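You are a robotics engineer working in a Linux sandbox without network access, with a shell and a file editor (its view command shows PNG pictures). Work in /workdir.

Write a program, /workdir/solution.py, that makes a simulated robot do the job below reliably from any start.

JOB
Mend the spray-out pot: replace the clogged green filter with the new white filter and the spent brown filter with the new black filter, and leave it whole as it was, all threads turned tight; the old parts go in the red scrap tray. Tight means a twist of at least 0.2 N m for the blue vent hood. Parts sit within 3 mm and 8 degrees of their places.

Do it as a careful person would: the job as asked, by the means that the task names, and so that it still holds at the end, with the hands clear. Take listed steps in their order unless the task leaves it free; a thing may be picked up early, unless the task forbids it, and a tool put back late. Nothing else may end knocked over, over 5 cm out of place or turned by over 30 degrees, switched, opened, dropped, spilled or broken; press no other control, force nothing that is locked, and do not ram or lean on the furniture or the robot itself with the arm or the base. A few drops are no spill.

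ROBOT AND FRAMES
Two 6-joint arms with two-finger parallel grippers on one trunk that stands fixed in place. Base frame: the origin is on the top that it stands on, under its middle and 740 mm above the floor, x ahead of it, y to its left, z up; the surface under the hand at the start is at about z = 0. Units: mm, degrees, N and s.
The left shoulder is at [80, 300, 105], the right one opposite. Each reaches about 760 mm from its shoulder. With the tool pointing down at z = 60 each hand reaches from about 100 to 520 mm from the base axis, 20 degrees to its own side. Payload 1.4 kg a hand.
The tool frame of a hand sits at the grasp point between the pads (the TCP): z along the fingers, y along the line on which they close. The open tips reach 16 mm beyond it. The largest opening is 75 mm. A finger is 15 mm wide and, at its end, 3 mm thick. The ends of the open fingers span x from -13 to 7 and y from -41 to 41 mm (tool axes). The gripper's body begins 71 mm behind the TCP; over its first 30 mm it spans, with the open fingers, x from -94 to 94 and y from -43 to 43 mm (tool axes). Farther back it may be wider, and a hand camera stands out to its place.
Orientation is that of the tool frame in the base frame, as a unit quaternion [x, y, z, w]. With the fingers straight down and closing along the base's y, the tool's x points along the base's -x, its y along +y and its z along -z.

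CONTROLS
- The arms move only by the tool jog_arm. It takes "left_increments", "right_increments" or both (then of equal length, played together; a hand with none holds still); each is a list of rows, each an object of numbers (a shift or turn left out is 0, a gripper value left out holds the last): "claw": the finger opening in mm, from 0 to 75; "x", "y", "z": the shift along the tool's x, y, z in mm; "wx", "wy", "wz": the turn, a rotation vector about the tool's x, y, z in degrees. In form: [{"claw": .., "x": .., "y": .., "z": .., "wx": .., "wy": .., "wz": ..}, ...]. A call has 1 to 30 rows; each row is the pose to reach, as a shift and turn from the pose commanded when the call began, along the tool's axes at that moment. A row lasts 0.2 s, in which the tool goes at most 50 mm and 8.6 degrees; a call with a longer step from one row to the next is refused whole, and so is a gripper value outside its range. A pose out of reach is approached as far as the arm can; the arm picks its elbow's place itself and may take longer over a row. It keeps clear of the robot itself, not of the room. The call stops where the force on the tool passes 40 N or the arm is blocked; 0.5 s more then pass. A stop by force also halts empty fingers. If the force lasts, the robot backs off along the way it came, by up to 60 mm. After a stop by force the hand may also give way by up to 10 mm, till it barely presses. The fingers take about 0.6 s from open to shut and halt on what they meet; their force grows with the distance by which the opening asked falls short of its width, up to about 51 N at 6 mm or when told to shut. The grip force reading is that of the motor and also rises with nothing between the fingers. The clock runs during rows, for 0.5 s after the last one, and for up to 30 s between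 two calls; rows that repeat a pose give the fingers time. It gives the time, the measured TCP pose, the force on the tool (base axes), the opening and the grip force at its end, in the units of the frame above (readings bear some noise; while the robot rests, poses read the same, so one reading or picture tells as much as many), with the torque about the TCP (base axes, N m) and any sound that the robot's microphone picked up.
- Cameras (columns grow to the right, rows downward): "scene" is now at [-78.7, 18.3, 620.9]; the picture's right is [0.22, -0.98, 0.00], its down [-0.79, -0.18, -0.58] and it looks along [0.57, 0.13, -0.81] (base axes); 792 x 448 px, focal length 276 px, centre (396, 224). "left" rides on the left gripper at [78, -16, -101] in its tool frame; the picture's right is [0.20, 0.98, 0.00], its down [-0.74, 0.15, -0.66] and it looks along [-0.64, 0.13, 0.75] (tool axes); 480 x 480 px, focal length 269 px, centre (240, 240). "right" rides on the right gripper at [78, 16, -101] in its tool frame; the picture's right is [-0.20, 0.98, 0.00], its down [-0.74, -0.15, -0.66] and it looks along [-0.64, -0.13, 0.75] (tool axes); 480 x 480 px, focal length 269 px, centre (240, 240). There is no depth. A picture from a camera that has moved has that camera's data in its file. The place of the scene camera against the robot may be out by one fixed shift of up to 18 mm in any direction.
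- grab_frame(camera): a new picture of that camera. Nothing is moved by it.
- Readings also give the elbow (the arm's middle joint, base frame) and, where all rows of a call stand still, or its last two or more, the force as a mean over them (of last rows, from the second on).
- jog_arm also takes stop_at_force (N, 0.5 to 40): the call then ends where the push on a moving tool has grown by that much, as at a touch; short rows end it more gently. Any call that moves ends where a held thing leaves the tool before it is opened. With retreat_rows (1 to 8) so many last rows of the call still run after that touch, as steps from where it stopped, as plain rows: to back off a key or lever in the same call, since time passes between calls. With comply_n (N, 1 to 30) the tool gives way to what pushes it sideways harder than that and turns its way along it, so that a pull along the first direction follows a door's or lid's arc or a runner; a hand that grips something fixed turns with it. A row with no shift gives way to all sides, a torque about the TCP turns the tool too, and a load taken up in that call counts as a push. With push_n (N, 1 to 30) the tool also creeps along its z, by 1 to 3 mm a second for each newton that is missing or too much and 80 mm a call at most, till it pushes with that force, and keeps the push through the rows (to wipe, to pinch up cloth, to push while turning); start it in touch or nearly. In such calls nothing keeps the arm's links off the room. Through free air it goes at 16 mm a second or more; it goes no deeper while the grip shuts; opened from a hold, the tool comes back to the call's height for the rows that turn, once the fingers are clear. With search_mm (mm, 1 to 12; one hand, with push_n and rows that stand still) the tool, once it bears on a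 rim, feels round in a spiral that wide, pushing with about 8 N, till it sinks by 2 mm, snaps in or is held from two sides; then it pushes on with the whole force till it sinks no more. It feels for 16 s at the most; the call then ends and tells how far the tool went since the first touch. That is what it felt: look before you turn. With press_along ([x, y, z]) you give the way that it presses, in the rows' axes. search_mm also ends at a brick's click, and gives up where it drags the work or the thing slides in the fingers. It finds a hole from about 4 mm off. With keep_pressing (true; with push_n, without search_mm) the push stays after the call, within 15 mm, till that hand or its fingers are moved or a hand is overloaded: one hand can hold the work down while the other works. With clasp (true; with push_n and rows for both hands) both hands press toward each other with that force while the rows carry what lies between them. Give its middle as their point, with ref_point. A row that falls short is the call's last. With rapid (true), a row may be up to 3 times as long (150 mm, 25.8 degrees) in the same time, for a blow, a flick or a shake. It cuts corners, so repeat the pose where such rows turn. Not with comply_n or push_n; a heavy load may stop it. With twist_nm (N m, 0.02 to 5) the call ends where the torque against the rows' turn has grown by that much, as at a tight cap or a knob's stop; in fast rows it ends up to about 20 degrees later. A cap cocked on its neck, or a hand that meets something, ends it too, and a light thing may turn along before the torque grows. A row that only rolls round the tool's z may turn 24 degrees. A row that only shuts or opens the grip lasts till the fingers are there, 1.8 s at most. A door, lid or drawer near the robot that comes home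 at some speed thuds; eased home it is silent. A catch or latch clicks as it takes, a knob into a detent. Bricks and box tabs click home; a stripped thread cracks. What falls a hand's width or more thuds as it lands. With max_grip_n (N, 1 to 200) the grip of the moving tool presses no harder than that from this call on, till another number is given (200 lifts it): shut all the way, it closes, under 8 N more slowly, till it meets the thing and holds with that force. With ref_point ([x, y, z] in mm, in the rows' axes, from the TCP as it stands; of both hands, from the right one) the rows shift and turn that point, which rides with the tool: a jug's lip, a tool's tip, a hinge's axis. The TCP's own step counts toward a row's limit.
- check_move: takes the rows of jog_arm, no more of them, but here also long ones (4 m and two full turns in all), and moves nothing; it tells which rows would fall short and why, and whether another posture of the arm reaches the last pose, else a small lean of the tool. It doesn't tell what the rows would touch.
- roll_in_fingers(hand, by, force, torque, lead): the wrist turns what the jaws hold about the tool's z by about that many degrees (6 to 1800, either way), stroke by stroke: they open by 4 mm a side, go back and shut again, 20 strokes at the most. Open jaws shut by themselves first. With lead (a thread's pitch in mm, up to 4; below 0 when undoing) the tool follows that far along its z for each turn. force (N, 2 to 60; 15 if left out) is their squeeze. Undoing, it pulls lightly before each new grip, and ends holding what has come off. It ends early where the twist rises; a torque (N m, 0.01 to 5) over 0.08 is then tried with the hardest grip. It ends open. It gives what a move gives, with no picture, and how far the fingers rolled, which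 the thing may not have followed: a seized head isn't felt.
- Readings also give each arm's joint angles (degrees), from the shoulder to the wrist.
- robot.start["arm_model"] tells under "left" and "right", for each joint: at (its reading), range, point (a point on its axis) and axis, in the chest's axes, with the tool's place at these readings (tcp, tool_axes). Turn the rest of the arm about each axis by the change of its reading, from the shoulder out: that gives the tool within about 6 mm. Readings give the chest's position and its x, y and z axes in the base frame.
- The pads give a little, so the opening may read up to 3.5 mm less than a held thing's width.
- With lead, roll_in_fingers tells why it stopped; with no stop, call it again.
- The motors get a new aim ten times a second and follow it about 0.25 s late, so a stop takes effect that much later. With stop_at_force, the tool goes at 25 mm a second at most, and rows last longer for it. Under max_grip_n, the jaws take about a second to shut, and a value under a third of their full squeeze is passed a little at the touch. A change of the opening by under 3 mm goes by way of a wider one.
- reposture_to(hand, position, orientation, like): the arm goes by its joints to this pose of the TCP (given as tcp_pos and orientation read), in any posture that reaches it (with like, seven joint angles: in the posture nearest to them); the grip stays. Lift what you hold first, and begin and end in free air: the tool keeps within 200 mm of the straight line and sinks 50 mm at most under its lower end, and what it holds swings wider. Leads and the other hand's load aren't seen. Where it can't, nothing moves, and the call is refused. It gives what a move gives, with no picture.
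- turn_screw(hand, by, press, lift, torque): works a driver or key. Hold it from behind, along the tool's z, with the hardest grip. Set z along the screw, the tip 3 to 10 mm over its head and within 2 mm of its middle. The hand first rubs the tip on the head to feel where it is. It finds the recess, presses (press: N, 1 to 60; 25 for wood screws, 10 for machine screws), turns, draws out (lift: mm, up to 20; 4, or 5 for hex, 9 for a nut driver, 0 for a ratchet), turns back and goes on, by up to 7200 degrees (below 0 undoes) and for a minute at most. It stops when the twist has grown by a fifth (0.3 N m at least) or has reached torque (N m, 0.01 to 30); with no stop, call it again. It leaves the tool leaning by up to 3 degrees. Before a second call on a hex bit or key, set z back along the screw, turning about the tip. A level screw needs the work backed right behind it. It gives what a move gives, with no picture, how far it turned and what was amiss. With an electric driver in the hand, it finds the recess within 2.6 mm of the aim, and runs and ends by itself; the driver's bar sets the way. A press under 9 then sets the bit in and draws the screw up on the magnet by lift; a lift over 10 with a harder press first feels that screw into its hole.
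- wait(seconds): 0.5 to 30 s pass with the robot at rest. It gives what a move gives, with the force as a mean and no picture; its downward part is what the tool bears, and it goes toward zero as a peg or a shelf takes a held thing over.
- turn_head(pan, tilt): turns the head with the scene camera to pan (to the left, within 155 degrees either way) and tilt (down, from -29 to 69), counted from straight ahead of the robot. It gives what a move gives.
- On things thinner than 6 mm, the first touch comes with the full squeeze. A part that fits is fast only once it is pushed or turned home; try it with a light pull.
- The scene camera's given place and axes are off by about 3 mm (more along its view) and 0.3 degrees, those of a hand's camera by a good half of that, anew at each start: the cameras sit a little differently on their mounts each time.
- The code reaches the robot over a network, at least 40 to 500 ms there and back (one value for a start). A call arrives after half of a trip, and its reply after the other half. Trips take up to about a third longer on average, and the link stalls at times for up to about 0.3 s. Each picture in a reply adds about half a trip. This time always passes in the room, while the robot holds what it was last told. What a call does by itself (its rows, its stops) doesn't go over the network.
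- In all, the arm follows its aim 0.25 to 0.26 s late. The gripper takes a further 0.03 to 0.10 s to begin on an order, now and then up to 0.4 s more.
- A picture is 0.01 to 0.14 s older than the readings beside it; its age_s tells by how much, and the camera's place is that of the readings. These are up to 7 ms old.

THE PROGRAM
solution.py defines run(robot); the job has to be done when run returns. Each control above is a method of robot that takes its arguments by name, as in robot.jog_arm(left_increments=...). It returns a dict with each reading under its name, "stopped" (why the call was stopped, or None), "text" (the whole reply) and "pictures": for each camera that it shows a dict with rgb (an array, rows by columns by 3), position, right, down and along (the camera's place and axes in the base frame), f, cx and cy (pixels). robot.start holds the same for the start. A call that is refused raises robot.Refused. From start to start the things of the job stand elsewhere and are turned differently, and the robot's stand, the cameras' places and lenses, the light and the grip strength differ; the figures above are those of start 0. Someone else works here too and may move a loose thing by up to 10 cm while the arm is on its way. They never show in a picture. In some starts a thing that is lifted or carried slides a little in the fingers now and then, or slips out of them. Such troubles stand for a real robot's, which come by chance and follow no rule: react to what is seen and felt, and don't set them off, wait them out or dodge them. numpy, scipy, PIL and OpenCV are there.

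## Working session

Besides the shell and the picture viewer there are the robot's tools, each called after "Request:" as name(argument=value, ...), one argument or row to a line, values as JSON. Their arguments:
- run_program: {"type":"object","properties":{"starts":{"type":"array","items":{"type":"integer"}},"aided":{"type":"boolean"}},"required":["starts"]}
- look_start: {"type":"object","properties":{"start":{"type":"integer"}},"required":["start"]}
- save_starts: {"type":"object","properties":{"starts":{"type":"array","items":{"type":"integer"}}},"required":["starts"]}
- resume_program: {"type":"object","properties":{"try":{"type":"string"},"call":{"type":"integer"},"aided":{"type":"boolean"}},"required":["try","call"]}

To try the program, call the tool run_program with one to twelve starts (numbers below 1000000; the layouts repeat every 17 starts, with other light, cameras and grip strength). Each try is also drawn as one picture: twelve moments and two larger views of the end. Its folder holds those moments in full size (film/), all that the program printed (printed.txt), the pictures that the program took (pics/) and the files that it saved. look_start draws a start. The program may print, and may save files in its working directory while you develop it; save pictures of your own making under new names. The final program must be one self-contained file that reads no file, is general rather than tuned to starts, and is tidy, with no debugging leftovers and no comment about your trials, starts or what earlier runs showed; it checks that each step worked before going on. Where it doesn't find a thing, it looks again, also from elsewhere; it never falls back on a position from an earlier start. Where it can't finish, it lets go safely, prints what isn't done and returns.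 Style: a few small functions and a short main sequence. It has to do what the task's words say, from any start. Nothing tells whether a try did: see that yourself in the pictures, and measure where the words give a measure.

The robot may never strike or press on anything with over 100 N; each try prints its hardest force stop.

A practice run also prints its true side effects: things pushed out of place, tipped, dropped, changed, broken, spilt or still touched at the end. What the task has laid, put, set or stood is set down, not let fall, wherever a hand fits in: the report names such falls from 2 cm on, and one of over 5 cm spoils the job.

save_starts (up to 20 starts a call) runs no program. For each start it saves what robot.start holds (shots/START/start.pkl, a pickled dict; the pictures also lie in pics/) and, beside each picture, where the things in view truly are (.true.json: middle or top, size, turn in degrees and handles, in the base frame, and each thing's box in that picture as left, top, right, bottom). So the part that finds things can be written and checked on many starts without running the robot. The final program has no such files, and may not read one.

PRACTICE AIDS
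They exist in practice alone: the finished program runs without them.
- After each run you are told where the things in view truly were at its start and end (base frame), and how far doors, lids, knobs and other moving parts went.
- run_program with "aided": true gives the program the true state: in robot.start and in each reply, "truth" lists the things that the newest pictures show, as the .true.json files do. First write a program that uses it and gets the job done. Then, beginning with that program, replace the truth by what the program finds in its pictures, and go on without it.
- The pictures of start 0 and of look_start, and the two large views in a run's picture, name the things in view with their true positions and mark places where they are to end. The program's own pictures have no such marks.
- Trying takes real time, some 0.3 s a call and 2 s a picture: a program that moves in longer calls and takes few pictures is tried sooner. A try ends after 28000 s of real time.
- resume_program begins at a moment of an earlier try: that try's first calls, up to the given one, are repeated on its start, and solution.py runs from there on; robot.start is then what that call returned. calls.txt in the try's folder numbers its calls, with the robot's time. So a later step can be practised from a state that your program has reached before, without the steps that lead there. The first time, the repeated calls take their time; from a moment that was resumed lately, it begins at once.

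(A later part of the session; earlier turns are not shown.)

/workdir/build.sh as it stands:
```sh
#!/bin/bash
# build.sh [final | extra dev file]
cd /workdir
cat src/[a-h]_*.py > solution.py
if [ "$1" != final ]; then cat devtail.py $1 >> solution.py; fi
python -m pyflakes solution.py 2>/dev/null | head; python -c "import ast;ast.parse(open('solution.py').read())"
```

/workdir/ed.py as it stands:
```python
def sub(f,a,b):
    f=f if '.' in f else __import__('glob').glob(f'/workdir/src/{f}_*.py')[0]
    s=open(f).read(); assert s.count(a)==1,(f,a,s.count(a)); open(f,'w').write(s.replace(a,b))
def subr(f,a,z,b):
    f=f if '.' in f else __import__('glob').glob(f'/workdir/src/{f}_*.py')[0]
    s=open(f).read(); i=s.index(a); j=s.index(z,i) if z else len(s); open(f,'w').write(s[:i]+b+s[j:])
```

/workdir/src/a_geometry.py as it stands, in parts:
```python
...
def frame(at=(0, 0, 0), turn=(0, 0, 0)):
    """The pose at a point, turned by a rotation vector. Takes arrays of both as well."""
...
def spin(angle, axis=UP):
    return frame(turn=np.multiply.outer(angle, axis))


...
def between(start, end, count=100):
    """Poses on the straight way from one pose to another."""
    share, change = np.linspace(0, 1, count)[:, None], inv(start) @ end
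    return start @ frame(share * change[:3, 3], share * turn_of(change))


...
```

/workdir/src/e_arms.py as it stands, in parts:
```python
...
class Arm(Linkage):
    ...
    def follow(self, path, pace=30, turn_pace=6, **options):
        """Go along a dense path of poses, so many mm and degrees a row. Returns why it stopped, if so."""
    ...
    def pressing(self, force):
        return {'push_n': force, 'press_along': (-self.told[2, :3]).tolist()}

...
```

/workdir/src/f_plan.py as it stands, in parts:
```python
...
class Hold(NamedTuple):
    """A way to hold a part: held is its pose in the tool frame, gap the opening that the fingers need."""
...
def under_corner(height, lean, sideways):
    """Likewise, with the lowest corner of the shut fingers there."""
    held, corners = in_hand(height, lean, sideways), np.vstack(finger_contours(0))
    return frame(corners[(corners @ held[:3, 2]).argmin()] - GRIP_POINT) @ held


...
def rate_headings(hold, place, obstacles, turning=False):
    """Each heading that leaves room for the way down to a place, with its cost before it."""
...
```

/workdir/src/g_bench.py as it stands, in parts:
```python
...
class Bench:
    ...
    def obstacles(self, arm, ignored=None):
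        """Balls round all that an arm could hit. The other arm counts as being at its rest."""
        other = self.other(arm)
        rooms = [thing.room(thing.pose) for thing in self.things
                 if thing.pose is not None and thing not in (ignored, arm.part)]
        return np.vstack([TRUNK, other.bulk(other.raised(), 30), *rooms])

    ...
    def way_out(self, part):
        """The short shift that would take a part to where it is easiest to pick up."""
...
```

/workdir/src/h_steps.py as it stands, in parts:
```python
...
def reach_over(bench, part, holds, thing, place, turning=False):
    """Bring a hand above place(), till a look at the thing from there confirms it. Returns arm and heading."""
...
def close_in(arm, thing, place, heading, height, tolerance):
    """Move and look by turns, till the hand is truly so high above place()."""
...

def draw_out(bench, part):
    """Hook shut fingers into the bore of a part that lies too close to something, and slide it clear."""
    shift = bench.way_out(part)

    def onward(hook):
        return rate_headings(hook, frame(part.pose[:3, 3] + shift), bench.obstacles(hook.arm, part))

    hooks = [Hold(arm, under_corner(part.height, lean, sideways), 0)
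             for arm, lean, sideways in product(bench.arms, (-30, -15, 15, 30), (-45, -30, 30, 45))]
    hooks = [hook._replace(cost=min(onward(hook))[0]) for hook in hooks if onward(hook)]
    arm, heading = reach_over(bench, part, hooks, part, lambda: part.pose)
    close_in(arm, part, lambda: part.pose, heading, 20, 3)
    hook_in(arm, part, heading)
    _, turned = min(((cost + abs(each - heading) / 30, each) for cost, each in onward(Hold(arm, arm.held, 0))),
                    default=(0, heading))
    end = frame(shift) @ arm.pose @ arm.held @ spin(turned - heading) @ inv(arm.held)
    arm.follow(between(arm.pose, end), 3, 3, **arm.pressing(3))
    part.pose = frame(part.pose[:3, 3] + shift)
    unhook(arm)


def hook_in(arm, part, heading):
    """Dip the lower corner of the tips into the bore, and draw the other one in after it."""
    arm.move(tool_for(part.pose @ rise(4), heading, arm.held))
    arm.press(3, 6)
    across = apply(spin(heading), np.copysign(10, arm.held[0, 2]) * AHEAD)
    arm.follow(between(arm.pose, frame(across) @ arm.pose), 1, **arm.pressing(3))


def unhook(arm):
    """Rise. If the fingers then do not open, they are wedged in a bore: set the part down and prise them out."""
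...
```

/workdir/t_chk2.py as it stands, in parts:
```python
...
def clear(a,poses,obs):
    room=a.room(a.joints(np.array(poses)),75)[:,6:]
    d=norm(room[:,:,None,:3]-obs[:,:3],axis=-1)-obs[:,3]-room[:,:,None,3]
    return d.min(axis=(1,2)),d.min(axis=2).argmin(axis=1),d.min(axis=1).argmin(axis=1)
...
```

```bash
cd /workdir; cat src/f_*.py src/g_*.py; cat exp13.py exp11.py; cat devtail.py
```

```text
# ---------------------------------------------------------------- planning

TRUNK = np.r_[balls(np.linspace((-20, 0, 0), (-60, 0, 500), 12), 60),
              balls([(60, y, z) for y in (-300, 300) for z in (20, 55, 90)], 62),
              balls([(60, y, 10) for y in (-365, -235, 235, 365)], 50)]  # the post, the arms' bases and their plates
LEANS, HEADINGS, STROKE = (-24, -16, -8, 0, 6, 12, 16, 20, 24, 28, 32, 36), np.arange(-105, 106, 15), 90
BEST_LEAN, HOVER = 20, 62
TOO_TIGHT, OVERLAP = 6, 6  # OVERLAP: by how much the balls round things are too large
ELBOW_ROOM = {'left': 92, 'right': 62}  # past the arm's base, toward the shelf and the wall at the table's ends


class Hold(NamedTuple):
    """A way to hold a part: held is its pose in the tool frame, gap the opening that the fingers need."""
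    arm: Arm
    held: np.ndarray
    gap: float
    cost: float = 0


def in_hand(height, lean, sideways=0):
    """The pose of a part in the frame of a leaning tool, whose tips are so high on the part's axis."""
    return frame(GRIP_POINT) @ inv(rise(height) @ spin(sideways, AHEAD) @ spin(180 - lean, LEFT))


def under_corner(height, lean, sideways):
    """Likewise, with the lowest corner of the shut fingers there."""
    held, corners = in_hand(height, lean, sideways), np.vstack(finger_contours(0))
    return frame(corners[(corners @ held[:3, 2]).argmin()] - GRIP_POINT) @ held


def tool_for(place, heading, held):
    """The tool pose, facing a heading, that goes with a held part being at a place."""
    return unspun(place) @ spin(heading) @ inv(held)


def way_down(place, heading, held, turning):
    """Tool poses from above a place down to it, and if turning, on through a stroke."""
    turns = STROKE * np.array([0, 0.25, 0.5, 0, -0.25, -0.5]) if turning else np.zeros(1)
    return np.r_[rise([HOVER, 25]) @ tool_for(place, heading, held), tool_for(place, heading + turns, held)]


def tightness(arm, joints, gap, obstacles, load=np.empty((0, 4))):
    """For each set of joint angles, how near the arm comes to things and to its limits: 0 is roomy."""
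    room = arm.room(joints, gap, load)
    upper_arm, others = room[:, :6], room[:, 6:]
    centres, radii = others[..., :3], others[0, :, 3]
    clear = (cdist(centres.reshape(-1, 3), obstacles[:, :3]) - obstacles[:, 3]).min(axis=1).reshape(len(joints), -1)
    own = norm(centres[:, 4:, None] - upper_arm[:, None, :, :3], axis=-1).min(axis=2) - upper_arm[0, 0, 3]
    clear[:, 4:] = np.minimum(clear[:, 4:], own)
    clear = np.minimum(clear, centres[..., 2] + np.where(radii < 20, 20, -12))
    low, high = np.array([joint[2:] for joint in JOINTS]).T + arm.slack
    margins = np.c_[(clear - radii) / np.clip(radii, 6, 22), (joints - low - 2) / 6, (high - 2 - joints) / 6]
    barred = ((clear - radii).min(axis=1) < -OVERLAP) | (margins[:, -12:].min(axis=1) < 0)
    out = (room[..., :3] - arm.base) @ arm.outward
    elbow = (out[:, 5] - out[:, 10:].max(axis=1).clip(ELBOW_ROOM[arm.side])) / 4
    return ((1 - margins).clip(0) ** 2).sum(axis=1) + TOO_TIGHT * barred + elbow.clip(0)


def rate_headings(hold, place, obstacles, turning=False):
    """Each heading that leaves room for the way down to a place, with its cost before it."""
    arm = hold.arm
    headings = heading_of(place[:3, 3] - arm.base) + HEADINGS
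    tools = rise([0, 25, HOVER])[:, None] @ tool_for(place, headings, hold.held)
    costs = tightness(arm, arm.joints(tools.reshape(-1, 4, 4)), hold.gap, obstacles).reshape(3, -1)
    strokes = ndimage.maximum_filter1d(costs[0], STROKE // 15 + 1, mode='constant', cval=np.inf) if turning else 0
    costs = costs.max(axis=0) + strokes + (HEADINGS / 120) ** 2 + (norm((place[:3, 3] - arm.base)[:2]) / 500) ** 4
    return [(cost, heading) for cost, heading in zip(costs, headings) if cost < TOO_TIGHT]


def least_cost(hold, place, obstacles):
    return min(rate_headings(hold, place, obstacles), default=[2 * TOO_TIGHT])[0]


def route(arm, goal, obstacles):
    """A dense path of tool poses to a goal: straight in the joints, or by way of high postures."""
    start, end = arm.joints(np.array([arm.pose, goal]))
    postures = product((start[0], end[0]), (170, 230, 300, 370), (190, 240, 290), (25, 42))
    high = arm.joints(np.array([arm.raised(*posture) for posture in postures])).reshape(2, -1, 6)
    plans = [[start, end]] + [[start, *way, end] for a, b in zip(*high) for way in ([a], [b], [a, b])]
    load = arm.part.room(arm.held) if arm.part else np.empty((0, 4))

    def lengths(plan):
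        return np.cumsum([0, *norm(np.diff(plan, axis=0) * [1, 1, 1, 0.5, 0.5, 0.3], axis=1)])

    def sampled(plan, count):
        marks = lengths(plan)
        return np.array([np.interp(np.linspace(0, marks[-1], count), marks, angles) for angles in zip(*plan)]).T

    def cost(plan):
        costs = tightness(arm, sampled(plan, 40), arm.gap, obstacles, load)
        return lengths(plan)[-1] * (0.1 + costs.mean()) + 30 * costs.max()

    return arm.links(sampled(min(plans, key=cost), 400))[-1]


# ---------------------------------------------------------------- the bench

class Bench:
    """The robot and what it knows of the things before it."""

    def __init__(self, robot):
        self.robot, self.arms = robot, [Arm(robot, side) for side in ('left', 'right')]
        self.green, self.brown, self.white, self.black = map(Filter, ('green', 'brown', 'white', 'black'))
        self.hood, self.tray, self.board, self.leaflet = Hood(), Tray(), Board(), Leaflet()
        self.pot = Pot([self.green, self.brown], self.hood)
        self.things = [self.leaflet, self.pot, self.tray, self.hood, self.green, self.brown, self.white, self.black]
        self.spots, self.failures = [], []  # the free spots used so far, and the tool poses at each trouble

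    def other(self, arm):
        return self.arms[arm is self.arms[0]]

    def obstacles(self, arm, ignored=None):
        """Balls round all that an arm could hit. The other arm counts as being at its rest."""
        other = self.other(arm)
        rooms = [thing.room(thing.pose) for thing in self.things
                 if thing.pose is not None and thing not in (ignored, arm.part)]
        return np.vstack([TRUNK, other.bulk(other.raised(), 30), *rooms])

    def travel(self, arm, path):
        arm.ceiling = 0
        if arm.follow(path):
            raise Trouble(f'the {arm.side} hand was held up on its way')
        arm.ceiling = path[-1, 2, 3]

    def withdraw(self, arm, inward=0):
        arm.back_off()
        self.travel(arm, route(arm, arm.raised(arm.sign * inward), self.obstacles(arm)))
        arm.parked = inward == 0

    def park(self, *arms):
        for arm in arms:
            if not arm.parked:
                self.withdraw(arm)

    def holds(self, part, onward=None):
        """The ways to grip a part. Those cost less that also serve an onward place."""
        for arm, lean in product(self.arms, LEANS):
            hold = Hold(arm, in_hand(part.grip_height, lean), part.opening)
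            later = 0 if onward is None else min(least_cost(hold, onward, self.obstacles(arm, part)), 3)
            yield hold._replace(cost=min(((lean - BEST_LEAN) / 20) ** 2, 1.5) + later)

    def misgivings(self, hold, place, heading):
        """Costs for a finger that would land on the board's edge, and for each failure in about this pose."""
        tool = tool_for(place, heading, hold.held)
        tips = apply(tool, GRIP_POINT + np.outer((-1, 1), LEFT) * hold.gap / 2)
        edge = max(self.board.covers(tips) - self.board.covers(place[:3, 3]), 0)
        return 2 * (edge + sum(apart(tool, pose) < 80 and norm(turn_of(inv(pose) @ tool)) < 35 for pose in self.failures))

    def approach(self, part, place, holds, turning=False, rough=False):
        """Take a hand to above a place, in the roomiest way that the robot allows. Returns arm and heading.

        To a rough place it also goes without a way down, as a closer look may tell of more room.
        """
        choices = [(hold.cost + cost + self.misgivings(hold, place, heading), hold, heading) for hold in holds
                   for cost, heading in rate_headings(hold, place, self.obstacles(hold.arm, part), turning)]
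        choices.sort(key=lambda choice: choice[0])
        for checked, (_, (arm, held, gap, _), heading) in product((None, 1)[:1 + rough], choices[:60]):
            self.park(self.other(arm))
            if not arm.part and abs(arm.gap - gap) > 3:
                arm.set_fingers(gap)
            down = way_down(place, heading, held, turning)
            path = route(arm, down[0], self.obstacles(arm))
            if arm.can_follow(np.r_[path[20::20], down[:checked]]):
                self.travel(arm, path)
                arm.held = held
                return arm, heading
        raise Cramped(f'there is no room for a hand with the {part.name}')

    def head_view(self):
        return View(self.robot.grab_frame(camera='scene')['pictures']['scene'])

    def views(self):
        """Ever more thorough looks over the table."""
        yield from (arm.view() for arm in self.arms if not arm.parked)
        yield self.head_view()
        self.park(*self.arms)
        for arm in self.arms:
            for inward in (30, 65, 0):
                yield self.head_view()
                yield arm.view()
                self.withdraw(arm, inward)

    def cropped(self, view):
        """Keep searches off the leaflet, whose pictures show the same things."""
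        if self.leaflet.pose is not None:
            view.region = self.leaflet.table_in_front()
        return view

    def sees(self, thing, view):
        return thing.see(self.cropped(view), WIDE)

    def find(self, thing):
        if not any(self.sees(thing, view) for view in self.views()):
            thing.pose = None
            raise Trouble(f'the {thing.name} is nowhere to be seen')

    def find_fallen(self, part):
        """Look for a part that has got away. A filter may have slid down the post or be stuck on its top."""
        pot = self.pot
        if part is not self.hood and not pot.holds(self.hood):
            view = self.approach(part, pot.seat(part), self.holds(part))[0].view()
            if pot.has_caught(part, view):
                part.pose = pot.seat(part)
                return pot.parts.append(part)
            _, part.pose = part.surest(view, [part.near(view, pot.pose @ rise(POST_HEIGHT - 8), WIDE)])
        if part.pose is None:
            self.find(part)
        if part is self.hood and apart(part.pose, pot.seat(part)) < 40:
            pot.parts.append(part)

    def locate(self, *things):
        for thing in (self.pot, *things):
            if thing.pose is None:
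                (self.find_fallen if isinstance(thing, (Filter, Hood)) else self.find)(thing)

    def lose(self, part):
        part.pose = None
        if self.pot.holds(part):
            self.pot.parts.remove(part)

    def grip_cost(self, part, place):
        """How hard it would be to pick a part up from a place."""
        return min(least_cost(Hold(arm, in_hand(part.grip_height, lean), part.opening), place, self.obstacles(arm, part))
                   for arm in self.arms for lean in (20, 32))

    def way_out(self, part):
        """The short shift that would take a part to where it is easiest to pick up."""
        obstacles = self.obstacles(self.arms[0], part)

        def cost(shift):
            place = frame(part.pose[:3, 3] + shift)
            room = part.room(place)
            overlap = (room[:, 3:] + obstacles[:, 3] - cdist(room[:, :3], obstacles[:, :3])).max()
            return self.grip_cost(part, place) + max(overlap, 0) + 4 * self.board.covers(room[:, :3])

        return min(45 * circle(12), key=cost)

    def spots_for(self, arm):
        """Bare spots for what a hand holds, with their merit: wide, out of the way and easy to get at."""
        view, part, obstacles = self.cropped(self.head_view()), arm.part, self.obstacles(arm) + [0, 0, 0, 15]
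        for ball in np.vstack([each.bulk(each.pose, 10) for each in self.arms]):
            view.cover(ball[:3] + ball[3] * circle(12))
        shunned = [thing.pose[:2, 3] for thing in (self.pot, self.hood, self.white, self.black, *self.spots)
                   if thing.pose is not None and thing is not part]
        for point, radius in bare_patches(view):
            cost = least_cost(Hold(arm, arm.held, part.opening), frame(point), obstacles)
            if cost < TOO_TIGHT:
                cost += self.grip_cost(part, frame(point))
                yield 4 * min(radius, 60) + norm(point[:2] - shunned, axis=1).clip(0, 150).sum() - 100 * cost, cost, point

    def free_spot(self, arm):
        """A new spot for what a hand holds. If no easy one is in sight, the arms get out of the way."""
        for limit in (2, 2 * TOO_TIGHT):
            _, point = best_of((merit, point) for merit, cost, point in self.spots_for(arm) if cost < limit)
            if point is not None:
                self.spots.append(Spot(frame(point)))
                return self.spots[-1]
            self.park(*self.arms)
        raise Trouble('no bare patch of table is in reach')
def dev_run(robot):
    b=_resumed(robot,['white'],base=16)
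    b.hood.pose=None
    survey(b)
    b.locate(b.hood)
    for st in ((bring,b.black,b.pot),(clear_away,)): print(persist(b,*st))
def dev_run(robot):
    b=_resumed(robot,['white'],base=10)
    b.hood.pose=None
    survey(b)
    for st in ((bring,b.black,b.pot),(screw_on,),(clear_away,)): print(persist(b,*st))


# ================= DEV TAIL =================
import sys as _sys, time as _time, pickle as _pickle, os as _os, builtins as _bi, traceback as _tb
_sys.path.insert(0, '/workdir')
from dv import overlay as _overlay
np.set_printoptions(precision=1, suppress=True, linewidth=220)
_L = open('log.txt', 'w'); _T0 = _time.time(); _N = {'call': 0, 'view': -1, 'truth': {}}
_os.makedirs('ov', exist_ok=True)
def _log(*a): _bi.print(*a, file=_L, flush=True)
def print(*a): _bi.print(*a); _log('!!!', *a)
def _wrap(owner, name, after=None, before=None):
    f = owner[name] if isinstance(owner, dict) else getattr(owner, name)
    def g(*a, **k):
        if before: before(*a, **k)
        r = f(*a, **k)
        if after: after(r, *a, **k)
        return r
    if isinstance(owner, dict): owner[name] = g
    else: setattr(owner, name, g)
class _Robot:
    def __init__(s, r): s.r = r; s.start = r.start; s.Refused = r.Refused
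    def __getattr__(s, n):
        f = getattr(s.r, n)
        def g(**k):
            _N['call'] += 1; r = f(**k); _N['text'] = r.get('text')
            for t in r.get('truth') or []: _N['truth'][t['name']] = t
            return r
        return g
def _pp(p): return 'None' if p is None else f"{p[:3,3]} t{turn_of(unspun(p))[:2]} h{heading_of(p[:,0]):.0f}"
def _sent(arm, poses, claws, o, r):
    R = arm.reply; h = arm.side
    _log(f"  #{_N['call']} t{R['t']:.0f} {h[0]} n{len(poses)} claw={claws} { {k:v for k,v in o.items() if k!='press_along'} or ''} p{arm.pose[:3,3]} e{arm.pose[:3,3]-poses[-1][:3,3]} r{turn_of(arm.pose@inv(poses[-1]))} F{R[h+'_wrist_force']} T{R[h+'_ft_torque']} g{arm.gap}", R['stopped'] or r or '')
    extra = [l for l in R['text'].split('\n') if not l.startswith(('t:', 'left_', 'right_', 'chest', 'head pan', 'truth', 'left joints', 'right joints', 'stopped in')) and l.strip()]
    if extra: _log('      TEXT', ' | '.join(extra)[:400])
    if r == 'fell short' or R['stopped']: _log('      STOP', r, R['stopped'])
_send = Arm.send
def _send2(arm, poses, claw=None, **o):
    r = None
    try: r = _send(arm, poses, claw, **o); return r
    finally: _sent(arm, poses, claw, o, r)
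Arm.send = _send2
def _checked(r, arm, poses):
    if not r: _log(f"    check {arm.side} no: {poses[-1][:3,3]} lean {angle_between(poses[-1][:3,2], -UP):.0f} rel {(heading_of(-poses[-1][:,0]) - heading_of(poses[-1][:3,3]-arm.base) + 180) % 360 - 180:.0f} n{len(poses)}", _N['text'][_N['text'].find('(row'):][:90])
_wrap(Arm, 'can_follow', _checked)
_wrap(Arm, 'calibrate', lambda r, arm, pot: _log(f"    slack {arm.side} {arm.slack} pot {_pp(pot.pose)}"))
def _viewed(r, v, pic, shift=np.eye(4)):
    _N['view'] += 1; v.n = _N['view']; v.items = []; v.txt = f'{v.n} '; v.pic = pic; v.shift = shift
_wrap(View, '__init__', _viewed)
_TN = {'hood': 'blue vent hood', 'pot': 'spray-out pot', 'green filter': 'clogged green filter', 'brown filter': 'spent brown filter', 'scrap tray': 'red scrap tray'}
def _note(v, th, pose, m, tag=''):
    t = _N['truth'].get(_TN.get(th.name, th.name)); e = ''
    if t and 'centre' in t: e = f"true {t['centre']} yaw {t['yaw']} tilt {t['tilt']}"
    if isinstance(th, Filter) and pose is not None: e += f" tones {np.round(100*th.tones_at(v,pose))} rim {100*th.tones_at(v,pose,22)[0]:.0f}"
    _log(f"    v{v.n} #{_N['call']} {tag}{th.name} m={m:.2f} {_pp(pose)} {e}")
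    sh = None if isinstance(th, Pot) else getattr(th, 'shape', None)
    if isinstance(th, Pot): sh = HOODED_POT if th.holds(th.hood) else th.shape
    if isinstance(th, Leaflet): sh = LEAFLET
    if isinstance(th, Tray): sh = Shape(lines=chain([(85,70,20),(-85,70,20),(-85,-70,20),(85,-70,20),(85,70,20)], ANY))
    if sh is not None and pose is not None: v.items.append((sh, pose))
    v.txt += f"{tag}{th.name[:5]} {m:.2f} "
    cv2.imwrite(f'ov/{v.n:03d}.jpg', _overlay(v, v.items, 2, text=v.txt), [cv2.IMWRITE_JPEG_QUALITY, 85])
    _pickle.dump(dict(pic=v.pic, shift=v.shift, free=np.packbits(v.free), items=[p for _, p in v.items], txt=v.txt, truth=dict(_N['truth'])), open(f'ov/{v.n:03d}.pkl', 'wb'))
def _bo(r, scored):
    if isinstance(r[1], np.ndarray): _N['m'] = r[0]; _N['p'] = r[1]
_wrap(globals(), 'best_of', _bo)
_depth = [0]
def _see(cls):
    f = cls.__dict__['see']
    def g(s, v, radius):
        _N['m'] = -1; _depth[0] += 1
        try: r = f(s, v, radius)
        finally: _depth[0] -= 1
        if not (cls is Thing and isinstance(s, Pot)): _note(v, s, s.pose if r else None, _N['m'], '' if r else 'NO ')
        return r
    cls.see = g
for _c in (Thing, Pot, Tray, Board): _see(_c)
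def _near(r, s, v, pose, radius):
    if _depth[0] == 0 and r[1] is not None: _note(v, s, r[1] if r[1] is not None else _N['p'], r[0], 'held ')
for _c in (Filter, Hood): _wrap(_c, 'near', _near)
_wrap(Arm, 'take', lambda r, arm, part, pose: _log(f"    held {part.name} at {apply(arm.held, part.grip_height*UP)-GRIP_POINT} lean {angle_between(arm.held[:3,2],-UP):.1f} side {arm.held[1,2]*57.3:.1f}"))
for _n in [n for n in ('survey','draw_out','tip_over','bring','pick_up','put_down','put_on_post','screw_on','unscrew','free_hands','take_off_hood') if n in globals()]:
    _wrap(globals(), _n, before=lambda *a, _n=_n, **k: _log(f"== {_n} {[x.name for x in a if hasattr(x,'name')]} #{_N['call']} real {_time.time()-_T0:.0f}s cpu {_time.process_time():.0f}s"))
_wrap(Bench, 'approach', lambda r, b, part, place, *a, **k: _log(f"   approach {r[0].side} lean {np.degrees(np.arctan2(-r[0].held[0,2],-r[0].held[2,2])):.0f} side {np.degrees(np.arcsin(r[0].held[1,2])):.0f} heading {r[1]:.0f} rel {r[1] - heading_of(place[:3,3] - r[0].base):.0f} to {place[:3,3]}"))
_run = run
def run(robot):
    try: globals().get('dev_run', _run)(_Robot(robot))
    except Exception: _log(_tb.format_exc()); raise
    _log(f"end real {_time.time()-_T0:.0f}s cpu {_time.process_time():.0f}s")
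def _resumed(robot, on_pot, base=None):
    """a bench for a resumed try"""
    s = dict(robot.wait(seconds=0.5)); s['pictures'] = {c: robot.grab_frame(camera=c)['pictures'][c] for c in ('left', 'right', 'scene')}
    robot.start = s
    b = Bench(robot)
    if base is not None:
        class _R: start = _pickle.load(open(f'/workdir/shots/{base}/start.pkl', 'rb'))
        for a in b.arms: a.camera_shift = Arm(_R, a.side).camera_shift
    b.pot.parts = [getattr(b, n) for n in on_pot]
    return b
```

```bash
cd /workdir; cat ed.py; python - <<'E'
from ed import *
sub('h',"""    hooks = [Hold(arm, under_corner(part.height, lean, sideways), 0)
             for arm, lean, sideways in product(bench.arms, (-30, -15, 15, 30), (-45, -30, 30, 45))]
    hooks = [hook._replace(cost=min(onward(hook))[0]) for hook in hooks if onward(hook)]
""","""    hooks = [Hold(arm, under_corner(part.height, lean, sideways), 0, 3 * (abs(sideways) > 30))
             for arm, lean, sideways in product(bench.arms, (-30, -15, 15, 30), (-45, -30, 30, 45))]
    hooks = [hook._replace(cost=hook.cost + min(onward(hook))[0]) for hook in hooks if onward(hook)]
""")
E
./build.sh exp13.py; grep -n "approach" runs/041*/log.txt | head -30
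```

```text
def sub(f,a,b):
    f=f if '.' in f else __import__('glob').glob(f'/workdir/src/{f}_*.py')[0]
    s=open(f).read(); assert s.count(a)==1,(f,a,s.count(a)); open(f,'w').write(s.replace(a,b))
def subr(f,a,z,b):
    f=f if '.' in f else __import__('glob').glob(f'/workdir/src/{f}_*.py')[0]
    s=open(f).read(); i=s.index(a); j=s.index(z,i) if z else len(s); open(f,'w').write(s[:i]+b+s[j:])
25:   approach left lean 15 side 30 heading -11 rel 45 to [121.9 209.1   4.8]
28:   approach left lean 15 side 45 heading -24 rel 30 to [126.7 209.3   3.3]
42:   approach left lean 36 side 0 heading 28 rel 75 to [166.6 186.2   5.8]
52:   approach left lean 15 side 45 heading -22 rel 30 to [125.5 216.5   6.1]
64:   approach left lean 36 side 0 heading 29 rel 75 to [166.9 188.4   5.1]
74:   approach left lean 15 side 30 heading -18 rel 30 to [127.4 224.5   1.4]
90:   approach left lean 0 side 0 heading -134 rel -90 to [168.4 196.4   1. ]
96:   approach right lean 36 side 0 heading 94 rel 15 to [156.3 200.2  -3.9]
103:   approach left lean 0 side 0 heading -103 rel -60 to [154.4 211.2  -0.4]
117:   approach left lean 0 side -0 heading -90 rel -15 to [120.  80.   0.]
147:   approach right lean 20 side 0 heading 82 rel 0 to [112.   85.4   8.3]
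158:   approach right lean 20 side 0 heading 41 rel 0 to [ 255.5 -127.9  132. ]
```

Request:
resume_program(
  try="038_start611",
  call=168,
)

```text
start 611: the program ran to its end; ended at 623 s after 142 calls; force stops 0; side effects: none; picture: runs/042_start611/film.png
truly, at the start (base frame, mm): spray-out pot middle [248.0, -90.0, 71.0], turned -68.0 degrees; white filter middle [168.0, 70.0, 17.0], turned 128.0 degrees; black filter middle [127.0, 208.0, 13.0], turned -162.0 degrees; blue vent hood middle [262.0, -125.0, 121.0], turned -68.0 degrees; scrap tray top [413.0, -321.0, 4.0], turned -81.0 degrees; red scrap tray middle [413.0, -321.0, 11.0], turned -81.0 degrees; red bead middle [619.0, -382.0, 7.0], turned -44.0 degrees; spray-out pot leaflet middle [438.0, 77.0, 133.0], turned -39.0 degrees; filter board middle [103.0, 110.0, 7.0], turned -48.0 degrees
truly, at the end (base frame, mm): spray-out pot middle [248.0, -90.0, 71.0], turned -67.0 degrees; white filter middle [262.0, -124.0, 114.0], turned 113.0 degrees; black filter middle [261.0, -124.0, 130.0], turned -9.0 degrees; blue vent hood middle [113.0, -124.0, 23.0], turned 68.0 degrees; clogged green filter middle [407.0, -284.0, 12.0], turned -154.0 degrees; spent brown filter middle [419.0, -359.0, 12.0], turned -152.0 degrees; scrap tray top [413.0, -321.0, 4.0], turned -81.0 degrees; red scrap tray middle [413.0, -321.0, 11.0], turned -81.0 degrees; spray-out pot leaflet middle [444.0, 77.0, 133.0], turned -39.0 degrees; filter board middle [103.0, 110.0, 7.0], turned -48.0 degrees; red bead middle [619.0, -382.0, 7.0], turned -44.0 degrees
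there is no room for a hand with the black filter
the black filter slipped out of the fingers
the black filter slipped out of the fingers
there is no room for a hand with the black filter
True
True
```

```bash
cd /workdir; cat ll.sh lo.sh; cut -c1-210 runs/042*/log.txt | sed -n 14,150p
```

```text
#!/bin/bash
# ll.sh run [width]: compact log with calls
cat /workdir/runs/$1*/log.txt | sed -E 's/ true \[/ T[/; s/\.0([],])/\1/g; s/ +/ /g; s/claw=None//; s/ real.*//; s/ filter//; s/ r\[[^]]*\]//; s/\[ /[/g; s/, /,/g; s/.push_n./P/' | cut -c1-${2:-130}
#!/bin/bash
# lo.sh run : compact log without calls
grep -v '^  #' /workdir/runs/$1*/log.txt | sed -E 's/ true \[/ T[/; s/\.0([],])/\1/g; s/ +/ /g; s/ real.*//; s/ filter//' | cut -c1-${2:-130}
    v5 #8 scrap tray m=-1.00 [ 407.5 -325.     0. ] t[0. 0.] h-80 
    v5 #8 hood m=0.75 [ 105.3 -127.2    9.7] t[0.2 0.1] h1 
    v5 #8 NO green filter m=0.12 None 
    v5 #8 brown filter m=0.55 [ 413.6 -364.2    9.3] t[3.2 6.1] h0  tones [-93.  39. -44.] rim -58
    v5 #8 black filter m=0.58 [122.  209.1   4.8] t[-7.3  9.5] h-0  tones [-83.  -0.   8.] rim -21
    v5 #8 board m=-1.00 [ 97.5 110.    9. ] t[0. 0.] h132 
== bring ['black filter', 'pot'] #8 real 85s cpu 44s
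== pick_up ['black filter'] #8 real 85s cpu 44s
== draw_out ['black filter'] #8 real 85s cpu 45s
  #9 t396 l n2 claw=0  p[269.4 301.  210.1] e[-1.2  0.4 -0.3] r[ 0.  -0.  -0.2] F[1.1, -1.5, 1.8] T[0.03, 0.01, -0.01] g0.0 
  #11 t402 l n21 claw=None  p[129.  205.9  99.4] e[-0.  -0.7  2.3] r[ 0.1  0.7 -0.6] F[-0.2, -0.1, 1.2] T[-0.01, 0.07, -0.06] g0.0 
   approach left lean 15 side 30 heading -11 rel 45 to [122.  209.1   4.8]
    v6 #12 black filter m=0.75 [126.7 208.8   3.6] t[-8.6 13.6] h-0  tones [-128.   -0.    6.] rim -41
  #14 t405 l n2 claw=None  p[133.3 207.   96.4] e[ 1.  -0.6  0. ] r[0.  0.  0.3] F[0.2, -0.9, 1.4] T[0.01, 0.03, -0.03] g0.0 
   approach left lean 30 side 30 heading -9 rel 45 to [126.7 208.8   3.6]
    v7 #15 black filter m=0.76 [127.3 209.    4.7] t[-8.2 13.2] h-0  tones [-128.    2.    5.] rim -48
  #17 t409 l n4 claw=None  p[133.5 208.1  56. ] e[0.9 0.5 0.5] r[-0.1 -0.2  0.2] F[0.5, -1.2, 1.2] T[0.02, 0.1, 0.0] g0.0 
    v8 #18 black filter m=0.72 [127.9 208.4   4.6] t[-7.9 13.2] h-0  tones [-133.   -0.    4.] rim -55
  #19 t410 l n2 claw=None  p[133.7 207.   40.1] e[-0.4 -0.4  0.8] r[-0.4 -0.1  0.3] F[-0.5, -0.2, 0.9] T[0.03, 0.06, -0.01] g0.0 
  #20 t412 l n7 claw=None {'push_n': 3} p[133.8 207.   33.8] e[ 0.1  0.  -6.3] r[ 0.6  0.1 -0.2] F[-0.7, 0.0, 8.7] T[-0.09, 0.01, 0.06] g0.0 
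  #21 t415 l n10 claw=None {'push_n': 3} p[126.7 209.3  31.9] e[ 2.8  0.8 -1.9] r[ 0.4 -0.7 -0.4] F[1.8, 0.6, 3.0] T[-0.02, 0.02, -0.1] g0.0 
  #22 t418 l n16 claw=None {'push_n': 3} p[161.8 190.7  32.5] e[-4.6  4.1  0.7] r[ 0.6  1.1 -0.3] F[-0.5, 1.5, 0.8] T[0.02, 0.07, -0.07] g0.0 
  #23 t421 l n9 claw=None  p[164.2 186.7  96.3] e[ 2.4 -4.  -1.2] r[-1.4 -0.7  0.5] F[-0.7, 0.1, -2.5] T[-0.07, 0.0, -0.04] g0.0 
  #24 t422 l n2 claw=30 {'max_grip_n': 200} p[164.5 186.9  96.6] e[0.3 0.2 0.3] r[-0.2 -0.1  0.2] F[-0.3, -1.2, 0.0] T[0.0, 0.0, 0.0] g30.0 
  #25 t424 l n2 claw=64  p[164.4 186.6  96.4] e[-0.1 -0.3 -0.2] r[ 0.1 -0.   0. ] F[0.1, -1.1, -0.5] T[0.0, -0.01, 0.03] g64.0 
  #27 t426 l n8 claw=None  p[160.  181.4  84. ] e[-1.2 -1.4 -1. ] r[-0.   0.7 -0.1] F[1.6, -1.2, 1.0] T[0.0, 0.04, -0.02] g64.0 
   approach left lean 36 side 0 heading 28 rel 75 to [166.9 185.9   4.6]
    v9 #28 black filter m=0.66 [138.9 213.6   1.1] t[0.8 2.4] h0  tones [-120.    1.    7.] rim -27
  #30 t433 l n20 claw=None  p[143.9 221.5  80.4] e[-0.6  3.6 -0.8] r[ 0.5 -0.6 -0.4] F[-1.0, -1.0, 1.7] T[-0.01, 0.01, -0.04] g64.0 
   approach left lean -24 side 0 heading 42 rel 90 to [138.9 213.6   1.1]
    v10 #31 black filter m=0.51 [137.1 206.5   0.2] t[ 5.  -2.1] h-0  tones [-30.  -3.   9.] rim 60
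  #33 t437 l n4 claw=None  p[141.  206.7  40.3] e[-0.3 -2.7  1.4] r[-0.6  0.1  0.1] F[1.9, 0.1, 0.4] T[-0.02, 0.06, -0.01] g64.0 
    v11 #34 black filter m=0.60 [136.8 207.   -2.6] t[-1.7  0.2] h-0  tones [-42.  -3.   9.] rim 53
  #35 t438 l n2 claw=None  p[142.7 212.7  34.9] e[ 0.9  0.7 -0.6] r[0.5 0.3 0.5] F[-0.2, -0.9, 1.3] T[0.06, 0.06, -0.01] g64.0 
    v12 #36 black filter m=0.50 [136.9 206.5  -2.4] t[-1.9 -0.5] h-0  tones [-30.  -4.   9.] rim 61
  #37 t440 l n2 claw=None  p[141.4 211.9  18.4] e[-0.2  0.3  2.7] r[ 0.3 -0.1 -0.1] F[3.5, 5.0, 7.3] T[-0.02, -0.23, 0.23] g63.8 
    v13 #38 black filter m=0.53 [135.5 209.   -2.6] t[8.3 3.3] h-1  tones [-32.  -4.   9.] rim 53
  #39 t443 l n2 claw=0 {'max_grip_n': 15} p[140.  211.3  18.6] e[-1.4 -0.6  0.2] r[-0.4  0.5 -0.1] F[0.0, 1.8, 4.1] T[0.07, -0.02, -0.01] g43.6 
    held black filter at [-1.3  0.1  2.8] lean 24.0 side -0.0
  #40 t445 l n8 claw=None  p[142.9 212.2  76.3] e[ 2.9  0.9 -4.6] r[-0.3 -0.9  0. ] F[-0.3, -0.3, -2.3] T[-0.03, -0.03, 0.02] g43.6 
== put_down ['pot'] #40 real 178s cpu 55s
!!! there is no room for a hand with the black filter
== free_hands [] #40 real 178s cpu 55s
== put_down ['free spot'] #41 real 180s cpu 56s
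  #43 t450 l n29 claw=None  p[234.2 279.5 280.7] e[171.  145.3 197.3] r[-36.  -55.2  50.1] F[-0.4, 0.5, -2.0] T[0.03, -0.02, 0.0] g36.0 stopped in row 16 (left hand): the held thing left the tool; the commanded
      TEXT heard: thud
      STOP None stopped in row 16 (left hand): the held thing left the tool; the commanded pose is now the measured one
!!! the black filter slipped out of the fingers
== free_hands [] #43 real 188s cpu 56s
  #44 t451 l n2 claw=75  p[235.  279.5 282. ] e[0.8 0.  1.3] r[ 0.  -0.1 -0.1] F[-0.7, 0.5, -1.2] T[-0.01, -0.01, 0.0] g75.0 
== bring ['black filter', 'pot'] #44 real 190s cpu 56s
  #45 t453 l n5 claw=None  p[268.3 297.  209.9] e[-1.7 -3.  -0.1] r[-0.  -0.2 -0.5] F[-0.4, 1.0, 1.4] T[-0.03, 0.05, -0.07] g75.0 
  #46 t454 r n2 claw=64  p[ 271.3 -299.7  209.3] e[-0.4 -0.3 -0.8] r[0.  0.2 0. ] F[0.3, 0.1, 0.3] T[-0.03, -0.02, 0.0] g63.9 
  #48 t457 r n8 claw=None  p[ 254.  -130.2  212.4] e[ 1.4 -0.5 -2.2] r[ 0.1 -0.1 -0.4] F[0.8, 0.3, 0.6] T[0.0, 0.03, -0.04] g63.9 
   approach right lean 20 side 0 heading 41 rel 0 to [ 254.9 -127.7  132.9]
    v15 #49 held black filter m=0.30 [ 258.8 -108.   120.4] t[ 18.3 -14.2] h-69  tones [-25.   1.   2.] rim -71
    v16 #50 NO black filter m=0.11 None 
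    v17 #51 black filter m=0.46 [161.4 387.7   2.3] t[-0.5 -1.7] h0  tones [-93.   2.   7.] rim -34
== pick_up ['black filter'] #51 real 216s cpu 66s
  #52 t469 r n7 claw=None  p[ 267.2 -297.6  212.1] e[-2.8  2.4  2.1] r[-0.2  0.   1. ] F[2.4, 0.2, 1.9] T[0.0, -0.03, 0.03] g63.9 
  #53 t470 l n2 claw=64  p[270.  297.6 209.3] e[ 1.7  0.6 -0.6] r[-0.   0.1  0.1] F[-0.2, -0.4, 0.6] T[0.03, 0.02, 0.04] g66.0 
    check left no: [161.7 383.1  21.5] lean 27 rel 62 n22 (row 21: the arm would meet the robot's body; short by 18.0 mm and 0.0 degrees; no clear p
    check left no: [161.9 382.3  21.1] lean 31 rel 63 n22 (row 21: the arm would meet the robot's body; short by 19.0 mm and 0.0 degrees; another po
  #57 t476 l n22 claw=None  p[163.5 384.3  83.9] e[0.6 0.8 0.4] r[-0.3  0.2 -0.2] F[1.5, -0.7, 0.3] T[-0.03, 0.0, 0.01] g64.2 
   approach left lean 28 side 0 heading 116 rel 75 to [161.4 387.7   2.3]
    v18 #58 black filter m=0.70 [156.3 383.3  -1.3] t[-1.2  1.3] h-0  tones [-39.  -3.  13.] rim 53
    check left no: [158.8 379.4  17.9] lean 28 rel 76 n3 (row 2: the arm would meet the robot's body; short by 17.0 mm and 0.0 degrees; another pos
    check left no: [157.6 379.1  17.9] lean 27 rel 61 n22 (row 21: the arm would meet the robot's body; short by 26.0 mm and 0.0 degrees; no clear p
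    check left no: [158.8 379.4  17.9] lean 28 rel 76 n22 (row 21: the arm would meet the robot's body; short by 15.0 mm and 0.0 degrees; another po
  #63 t481 l n1 claw=None  p[159.8 379.6  80. ] e[0.6 0.9 0.5] r[ 0.1 -0.5  0.1] F[-0.3, 1.0, 0.4] T[-0.06, -0.01, -0.03] g64.2 
   approach left lean 32 side 0 heading 116 rel 75 to [156.3 383.3  -1.3]
    v19 #64 black filter m=0.72 [155.1 381.3  -1. ] t[-1.5  1.8] h-0  tones [-47.  -4.  14.] rim 53
    check left no: [158.2 376.7  17.9] lean 32 rel 76 n3 (row 2: the arm would meet the robot's body; short by 27.0 mm and 0.0 degrees; another pos
    check left no: [156.6 377.1  18.3] lean 27 rel 61 n22 (row 21: the arm would meet the robot's body; short by 32.0 mm and 0.0 degrees; no clear p
    check left no: [157.8 377.5  18.2] lean 28 rel 76 n22 (row 21: the arm would meet the robot's body; short by 25.0 mm and 0.0 degrees; another po
    check left no: [158.1 376.7  17.9] lean 32 rel 76 n22 (row 21: the arm would meet the robot's body; short by 25.0 mm and 0.0 degrees; another po
  #70 t486 l n3 claw=None  p[157.6 380.   79.6] e[-1.2  1.8 -0.6] r[ 0.8  0.5 -0. ] F[-1.9, -0.6, -1.2] T[0.05, -0.05, -0.01] g64.2 
   approach left lean 28 side 0 heading 131 rel 90 to [155.1 381.3  -1. ]
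    v20 #71 black filter m=0.70 [154.6 378.9  -0.9] t[-1.9  1.2] h-0  tones [-50.  -3.  12.] rim 46
  #73 t489 l n4 claw=None  p[159.  374.1  40.1] e[ 0.9 -1.8  1.8] r[-0.1 -0.1  0.2] F[0.0, 1.2, 1.8] T[-0.01, 0.05, -0.03] g64.2 
    v21 #74 black filter m=0.70 [156.2 379.7  -0.9] t[-1.9  1.3] h-0  tones [-104.   -2.    9.] rim -16
  #75 t491 l n2 claw=None  p[160.4 376.9  19.9] e[0.7 0.2 1.6] r[-0.2 -0.3  0.4] F[0.4, -1.1, 2.2] T[0.0, 0.03, 0.04] g64.2 
    v22 #76 black filter m=0.70 [155.5 380.6  -1. ] t[-1.9  1.3] h-0  tones [-111.   -1.    8.] rim -45
  #77 t494 l n2 claw=0 {'max_grip_n': 15} p[159.8 376.   18.5] e[-0.6 -0.9 -1.4] r[-0.3  0.4 -0.2] F[0.6, 0.0, -0.4] T[-0.04, -0.02, -0.01] g41.2 
    held black filter at [ 0.1 -0.   0.2] lean 28.0 side -0.0
  #78 t496 l n8 claw=None  p[158.8 376.8  61. ] e[ -1.    0.8 -19.3] r[-0.  -0.2 -0.1] F[2.1, 0.7, 1.7] T[-0.02, 0.0, 0.02] g23.6 stopped in row 8 (left hand): the held thing left the tool; the commanded pose i
      STOP None stopped in row 8 (left hand): the held thing left the tool; the commanded pose is now the measured one
!!! the black filter slipped out of the fingers
== free_hands [] #78 real 270s cpu 75s
  #79 t497 l n2 claw=75  p[158.5 376.8  61.1] e[-0.3  0.   0.1] r[ 0. -0.  0.] F[0.9, 0.1, -0.6] T[0.03, 0.01, 0.01] g75.0 
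  #80 t498 l n3 claw=None  p[158.5 376.4  80. ] e[ 0.  -0.4 -0.3] r[ 0. -0. -0.] F[0.6, 0.5, -0.9] T[0.0, -0.03, 0.0] g75.0 
== survey [] #80 real 273s cpu 75s
    v23 #81 leaflet m=0.98 [379.   -0.2  11.4] t[0.1 0.4] h51 
    v23 #81 pot m=0.72 [ 254.7 -127.8  117.1] t[-0.3  0.1] h-70 
    v23 #81 scrap tray m=-1.00 [ 407.5 -325.     0. ] t[0. 0.] h-80 
    v23 #81 hood m=0.78 [ 104.9 -126.9   11.8] t[-0.1 -0.1] h0 
    v23 #81 NO green filter m=0.25 None 
    v23 #81 brown filter m=0.51 [ 410.6 -362.1   12.8] t[3.1 6.7] h0  tones [-96.  38. -39.] rim -58
    v23 #81 NO black filter m=0.22 None 
    v23 #81 board m=-1.00 [ 97.5 110.    9. ] t[0. 0.] h132 
  #82 t519 l n24 claw=None  p[271.3 299.5 209. ] e[ 1.3 -0.5 -1. ] r[-0.2 -0.2 -0. ] F[-0.4, -0.1, -0.2] T[-0.04, -0.03, -0.04] g75.0 
    v24 #83 leaflet m=0.96 [379.   -0.2  11.4] t[0.1 0.4] h51 
    v24 #83 pot m=0.72 [ 255.4 -128.   116. ] t[-0.2  0.1] h-70 
    v24 #83 scrap tray m=-1.00 [ 407.5 -325.     0. ] t[0. 0.] h-80 
    v24 #83 hood m=0.79 [ 103.9 -126.3   15.2] t[-0.1 -0.3] h0 
    v24 #83 NO green filter m=0.13 None 
    v24 #83 brown filter m=0.52 [ 411.  -362.2   12.7] t[3.3 6.1] h0  tones [-96.  39. -39.] rim -60
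    v24 #83 black filter m=0.47 [160.8 386.4   2.8] t[-1.1 -2.1] h0  tones [-98.   4.   7.] rim -30
    v24 #83 board m=-1.00 [ 97.5 110.    9. ] t[0. 0.] h132 
== bring ['black filter', 'pot'] #83 real 327s cpu 106s
== pick_up ['black filter'] #83 real 327s cpu 106s
  #84 t537 l n2 claw=64  p[270.7 299.8 209.1] e[-0.6  0.3  0.1] r[-0.   0.1 -0. ] F[1.7, 0.4, 1.8] T[-0.02, -0.02, 0.02] g64.3 
    check left no: [156.2 389.5  21.8] lean 30 rel -77 n22 (row 21: the arm would meet the robot's body; short by 14.0 mm and 0.0 degrees; another po
    check left no: [155.5 389.9  21.4] lean 34 rel -78 n22 (row 21: the arm would meet the robot's body; short by 9.0 mm and 0.0 degrees; no clear po
    check left no: [154.9 390.4  21. ] lean 38 rel -78 n22 (row 22: the arm would meet the robot's body; short by 8.0 mm and 0.0 degrees; no clear po
    check left no: [159.8 382.   22.1] lean 27 rel 47 n22 (row 21: the arm would meet the robot's body; short by 6.0 mm and 0.0 degrees; another pos
    check left no: [157.1 390.4  21.8] lean 30 rel -93 n22 (row 22: the arm would meet the robot's body; short by 3.0 mm and 0.0 degrees; no clear po
  #91 t541 l n9 claw=None  p[156.9 388.5  85.9] e[-1.2  1.   1.2] r[0.4 0.6 0.6] F[0.5, 1.1, 1.5] T[-0.01, 0.08, 0.06] g64.3 
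   approach left lean 16 side 0 heading -19 rel -60 to [160.8 386.4   2.8]
    v25 #92 black filter m=0.69 [172.4 383.4  -1.5] t[ 1.5 -0.2] h0  tones [-91.   0.   8.] rim -13
  #94 t546 l n5 claw=None  p[172.4 381.9  39.5] e[ 2.1 -1.7  1.1] r[-0.4 -0.4 -0.9] F[-0.3, 2.8, 1.7] T[-0.03, 0.03, -0.05] g64.3 
    v26 #95 black filter m=0.69 [171.2 383.   -1.2] t[0.9 0.3] h0  tones [-125.    2.    7.] rim -39
  #96 t547 l n2 claw=None  p[169.1 383.5  18.3] e[-0.2  0.1 -0.4] r[-0.1 -0.3  0.5] F[0.4, -1.2, 1.2] T[-0.07, 0.05, 0.03] g64.3 
    v27 #97 black filter m=0.70 [169.5 383.1  -1.9] t[1.1 0.3] h0  tones [-132.    1.    8.] rim -57
  #98 t550 l n2 claw=0 {'max_grip_n': 15} p[168.4 384.6  17.6] e[-0.7  1.1 -0.7] r[0.2 0.3 0. ] F[1.1, 0.9, 0.2] T[-0.03, -0.01, 0.01] g43.6 
    held black filter at [-0.1  0.  -0.4] lean 16.0 side 0.0
  #99 t552 l n8 claw=None  p[170.6 384.7  79.9] e[ 2.2  0.1 -0.5] r[ 0.2 -0.2 -0.2] F[-0.9, -0.2, -1.9] T[-0.01, -0.07, -0.01] g43.6 
== put_down ['pot'] #99 real 371s cpu 111s
!!! there is no room for a hand with the black filter
== free_hands [] #99 real 371s cpu 111s
== put_down ['free spot'] #100 real 373s cpu 112s
  #102 t558 l n17 claw=None  p[226.3 277.6 239.8] e[-2.2 -0.2 -0.2] r[-0.2  0.4 -0. ] F[-1.0, -0.4, -2.4] T[-0.03, -0.02, -0.04] g43.5 
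  #103 t562 l n17 claw=None  p[119.8  82.9  82.1] e[0.4 0.8 0.6] r[-0.1 -0.3  0.5] F[-0.6, -0.4, 1.4] T[0.05, 0.04, -0.01] g43.5 
   approach left lean 16 side 0 heading -75 rel 0 to [120.  80.   0.]
    v29 #104 held black filter m=0.65 [121.5  80.8  63.8] t[-0.4 -0.6] h-74  tones [-134.    3.    5.] rim -45
    held black filter at [-0.6  1.  -1.5] lean 15.6 side -0.2
  #106 t563 l n3 claw=None  p[120.3  82.7  47.5] e[ 1.8  0.8 -0.8] r[0.2 0.2 0. ] F[-1.5, -1.3, 0.3] T[0.04, 0.02, 0.05] g43.5 
```

```bash
cd /workdir; python - <<'E'
from ed import *
subr('h','def draw_out(','def hook_in(','''def hooks(bench, part):
    """The ways to set shut fingers in the bore of a part. Those cost less that go in deeper."""
    for arm, lean, sideways in product(bench.arms, (-30, -15, 15, 30), (-45, -30, 30, 45)):
        yield Hold(arm, under_corner(part.height, lean, sideways), 0, abs(lean - 15) / 6 + abs(sideways) / 4)


def draw_out(bench, part):
    """Hook shut fingers into the bore of a part that lies too close to something, and slide it clear."""
    shift = bench.way_out(part)

    def onward(hook):
        return rate_headings(hook, frame(part.pose[:3, 3] + shift), bench.obstacles(hook.arm, part))

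    usable = [hook._replace(cost=hook.cost + min(onward(hook))[0]) for hook in hooks(bench, part) if onward(hook)]
    arm, heading = reach_over(bench, part, usable, part, lambda: part.pose)
    close_in(arm, part, lambda: part.pose, heading, 20, 3)
    hook_in(arm, part, heading)
    _, turned = min(((cost + abs(each - heading) / 30, each) for cost, each in onward(Hold(arm, arm.held, 0))),
                    default=(0, heading))
    end = frame(shift) @ arm.pose @ arm.held @ spin(turned - heading) @ inv(arm.held)
    arm.follow(between(arm.pose, end), 3, 3, **arm.pressing(3))
    part.pose = frame(part.pose[:3, 3] + shift)
    unhook(arm)


''')
E
./build.sh exp13.py
```

```text
(no output)
```

Request:
resume_program(
  try="038_start611",
  call=168,
)

```text
start 611: the program ran to its end; ended at 929 s after 198 calls; force stops 0; side effects: none; picture: runs/043_start611/film.png
truly, at the start (base frame, mm): spray-out pot middle [248.0, -90.0, 71.0], turned -68.0 degrees; white filter middle [168.0, 70.0, 17.0], turned 128.0 degrees; black filter middle [127.0, 208.0, 13.0], turned -162.0 degrees; blue vent hood middle [262.0, -125.0, 121.0], turned -68.0 degrees; scrap tray top [413.0, -321.0, 4.0], turned -81.0 degrees; red scrap tray middle [413.0, -321.0, 11.0], turned -81.0 degrees; red bead middle [619.0, -382.0, 7.0], turned -44.0 degrees; spray-out pot leaflet middle [438.0, 77.0, 133.0], turned -39.0 degrees; filter board middle [103.0, 110.0, 7.0], turned -48.0 degrees
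truly, at the end (base frame, mm): spray-out pot middle [248.0, -90.0, 71.0], turned -67.0 degrees; white filter middle [262.0, -124.0, 114.0], turned 113.0 degrees; black filter middle [156.0, 200.0, 21.0], turned -116.0 degrees; blue vent hood middle [113.0, -124.0, 23.0], turned 68.0 degrees; clogged green filter middle [407.0, -284.0, 12.0], turned -154.0 degrees; spent brown filter middle [419.0, -359.0, 12.0], turned -152.0 degrees; scrap tray top [413.0, -321.0, 4.0], turned -81.0 degrees; red scrap tray middle [413.0, -321.0, 11.0], turned -81.0 degrees; brass key peg middle [124.0, -396.0, 11.0], turned -44.0 degrees; spray-out pot leaflet middle [438.0, 77.0, 133.0], turned -39.0 degrees; filter board middle [103.0, 110.0, 7.0], turned -48.0 degrees; red bead middle [619.0, -382.0, 7.0], turned -44.0 degrees
the black filter is nowhere to be seen
the black filter is nowhere to be seen
the black filter is nowhere to be seen
the black filter is nowhere to be seen
the black filter is nowhere to be seen
the black filter is nowhere to be seen
the black filter is nowhere to be seen
False
True
```

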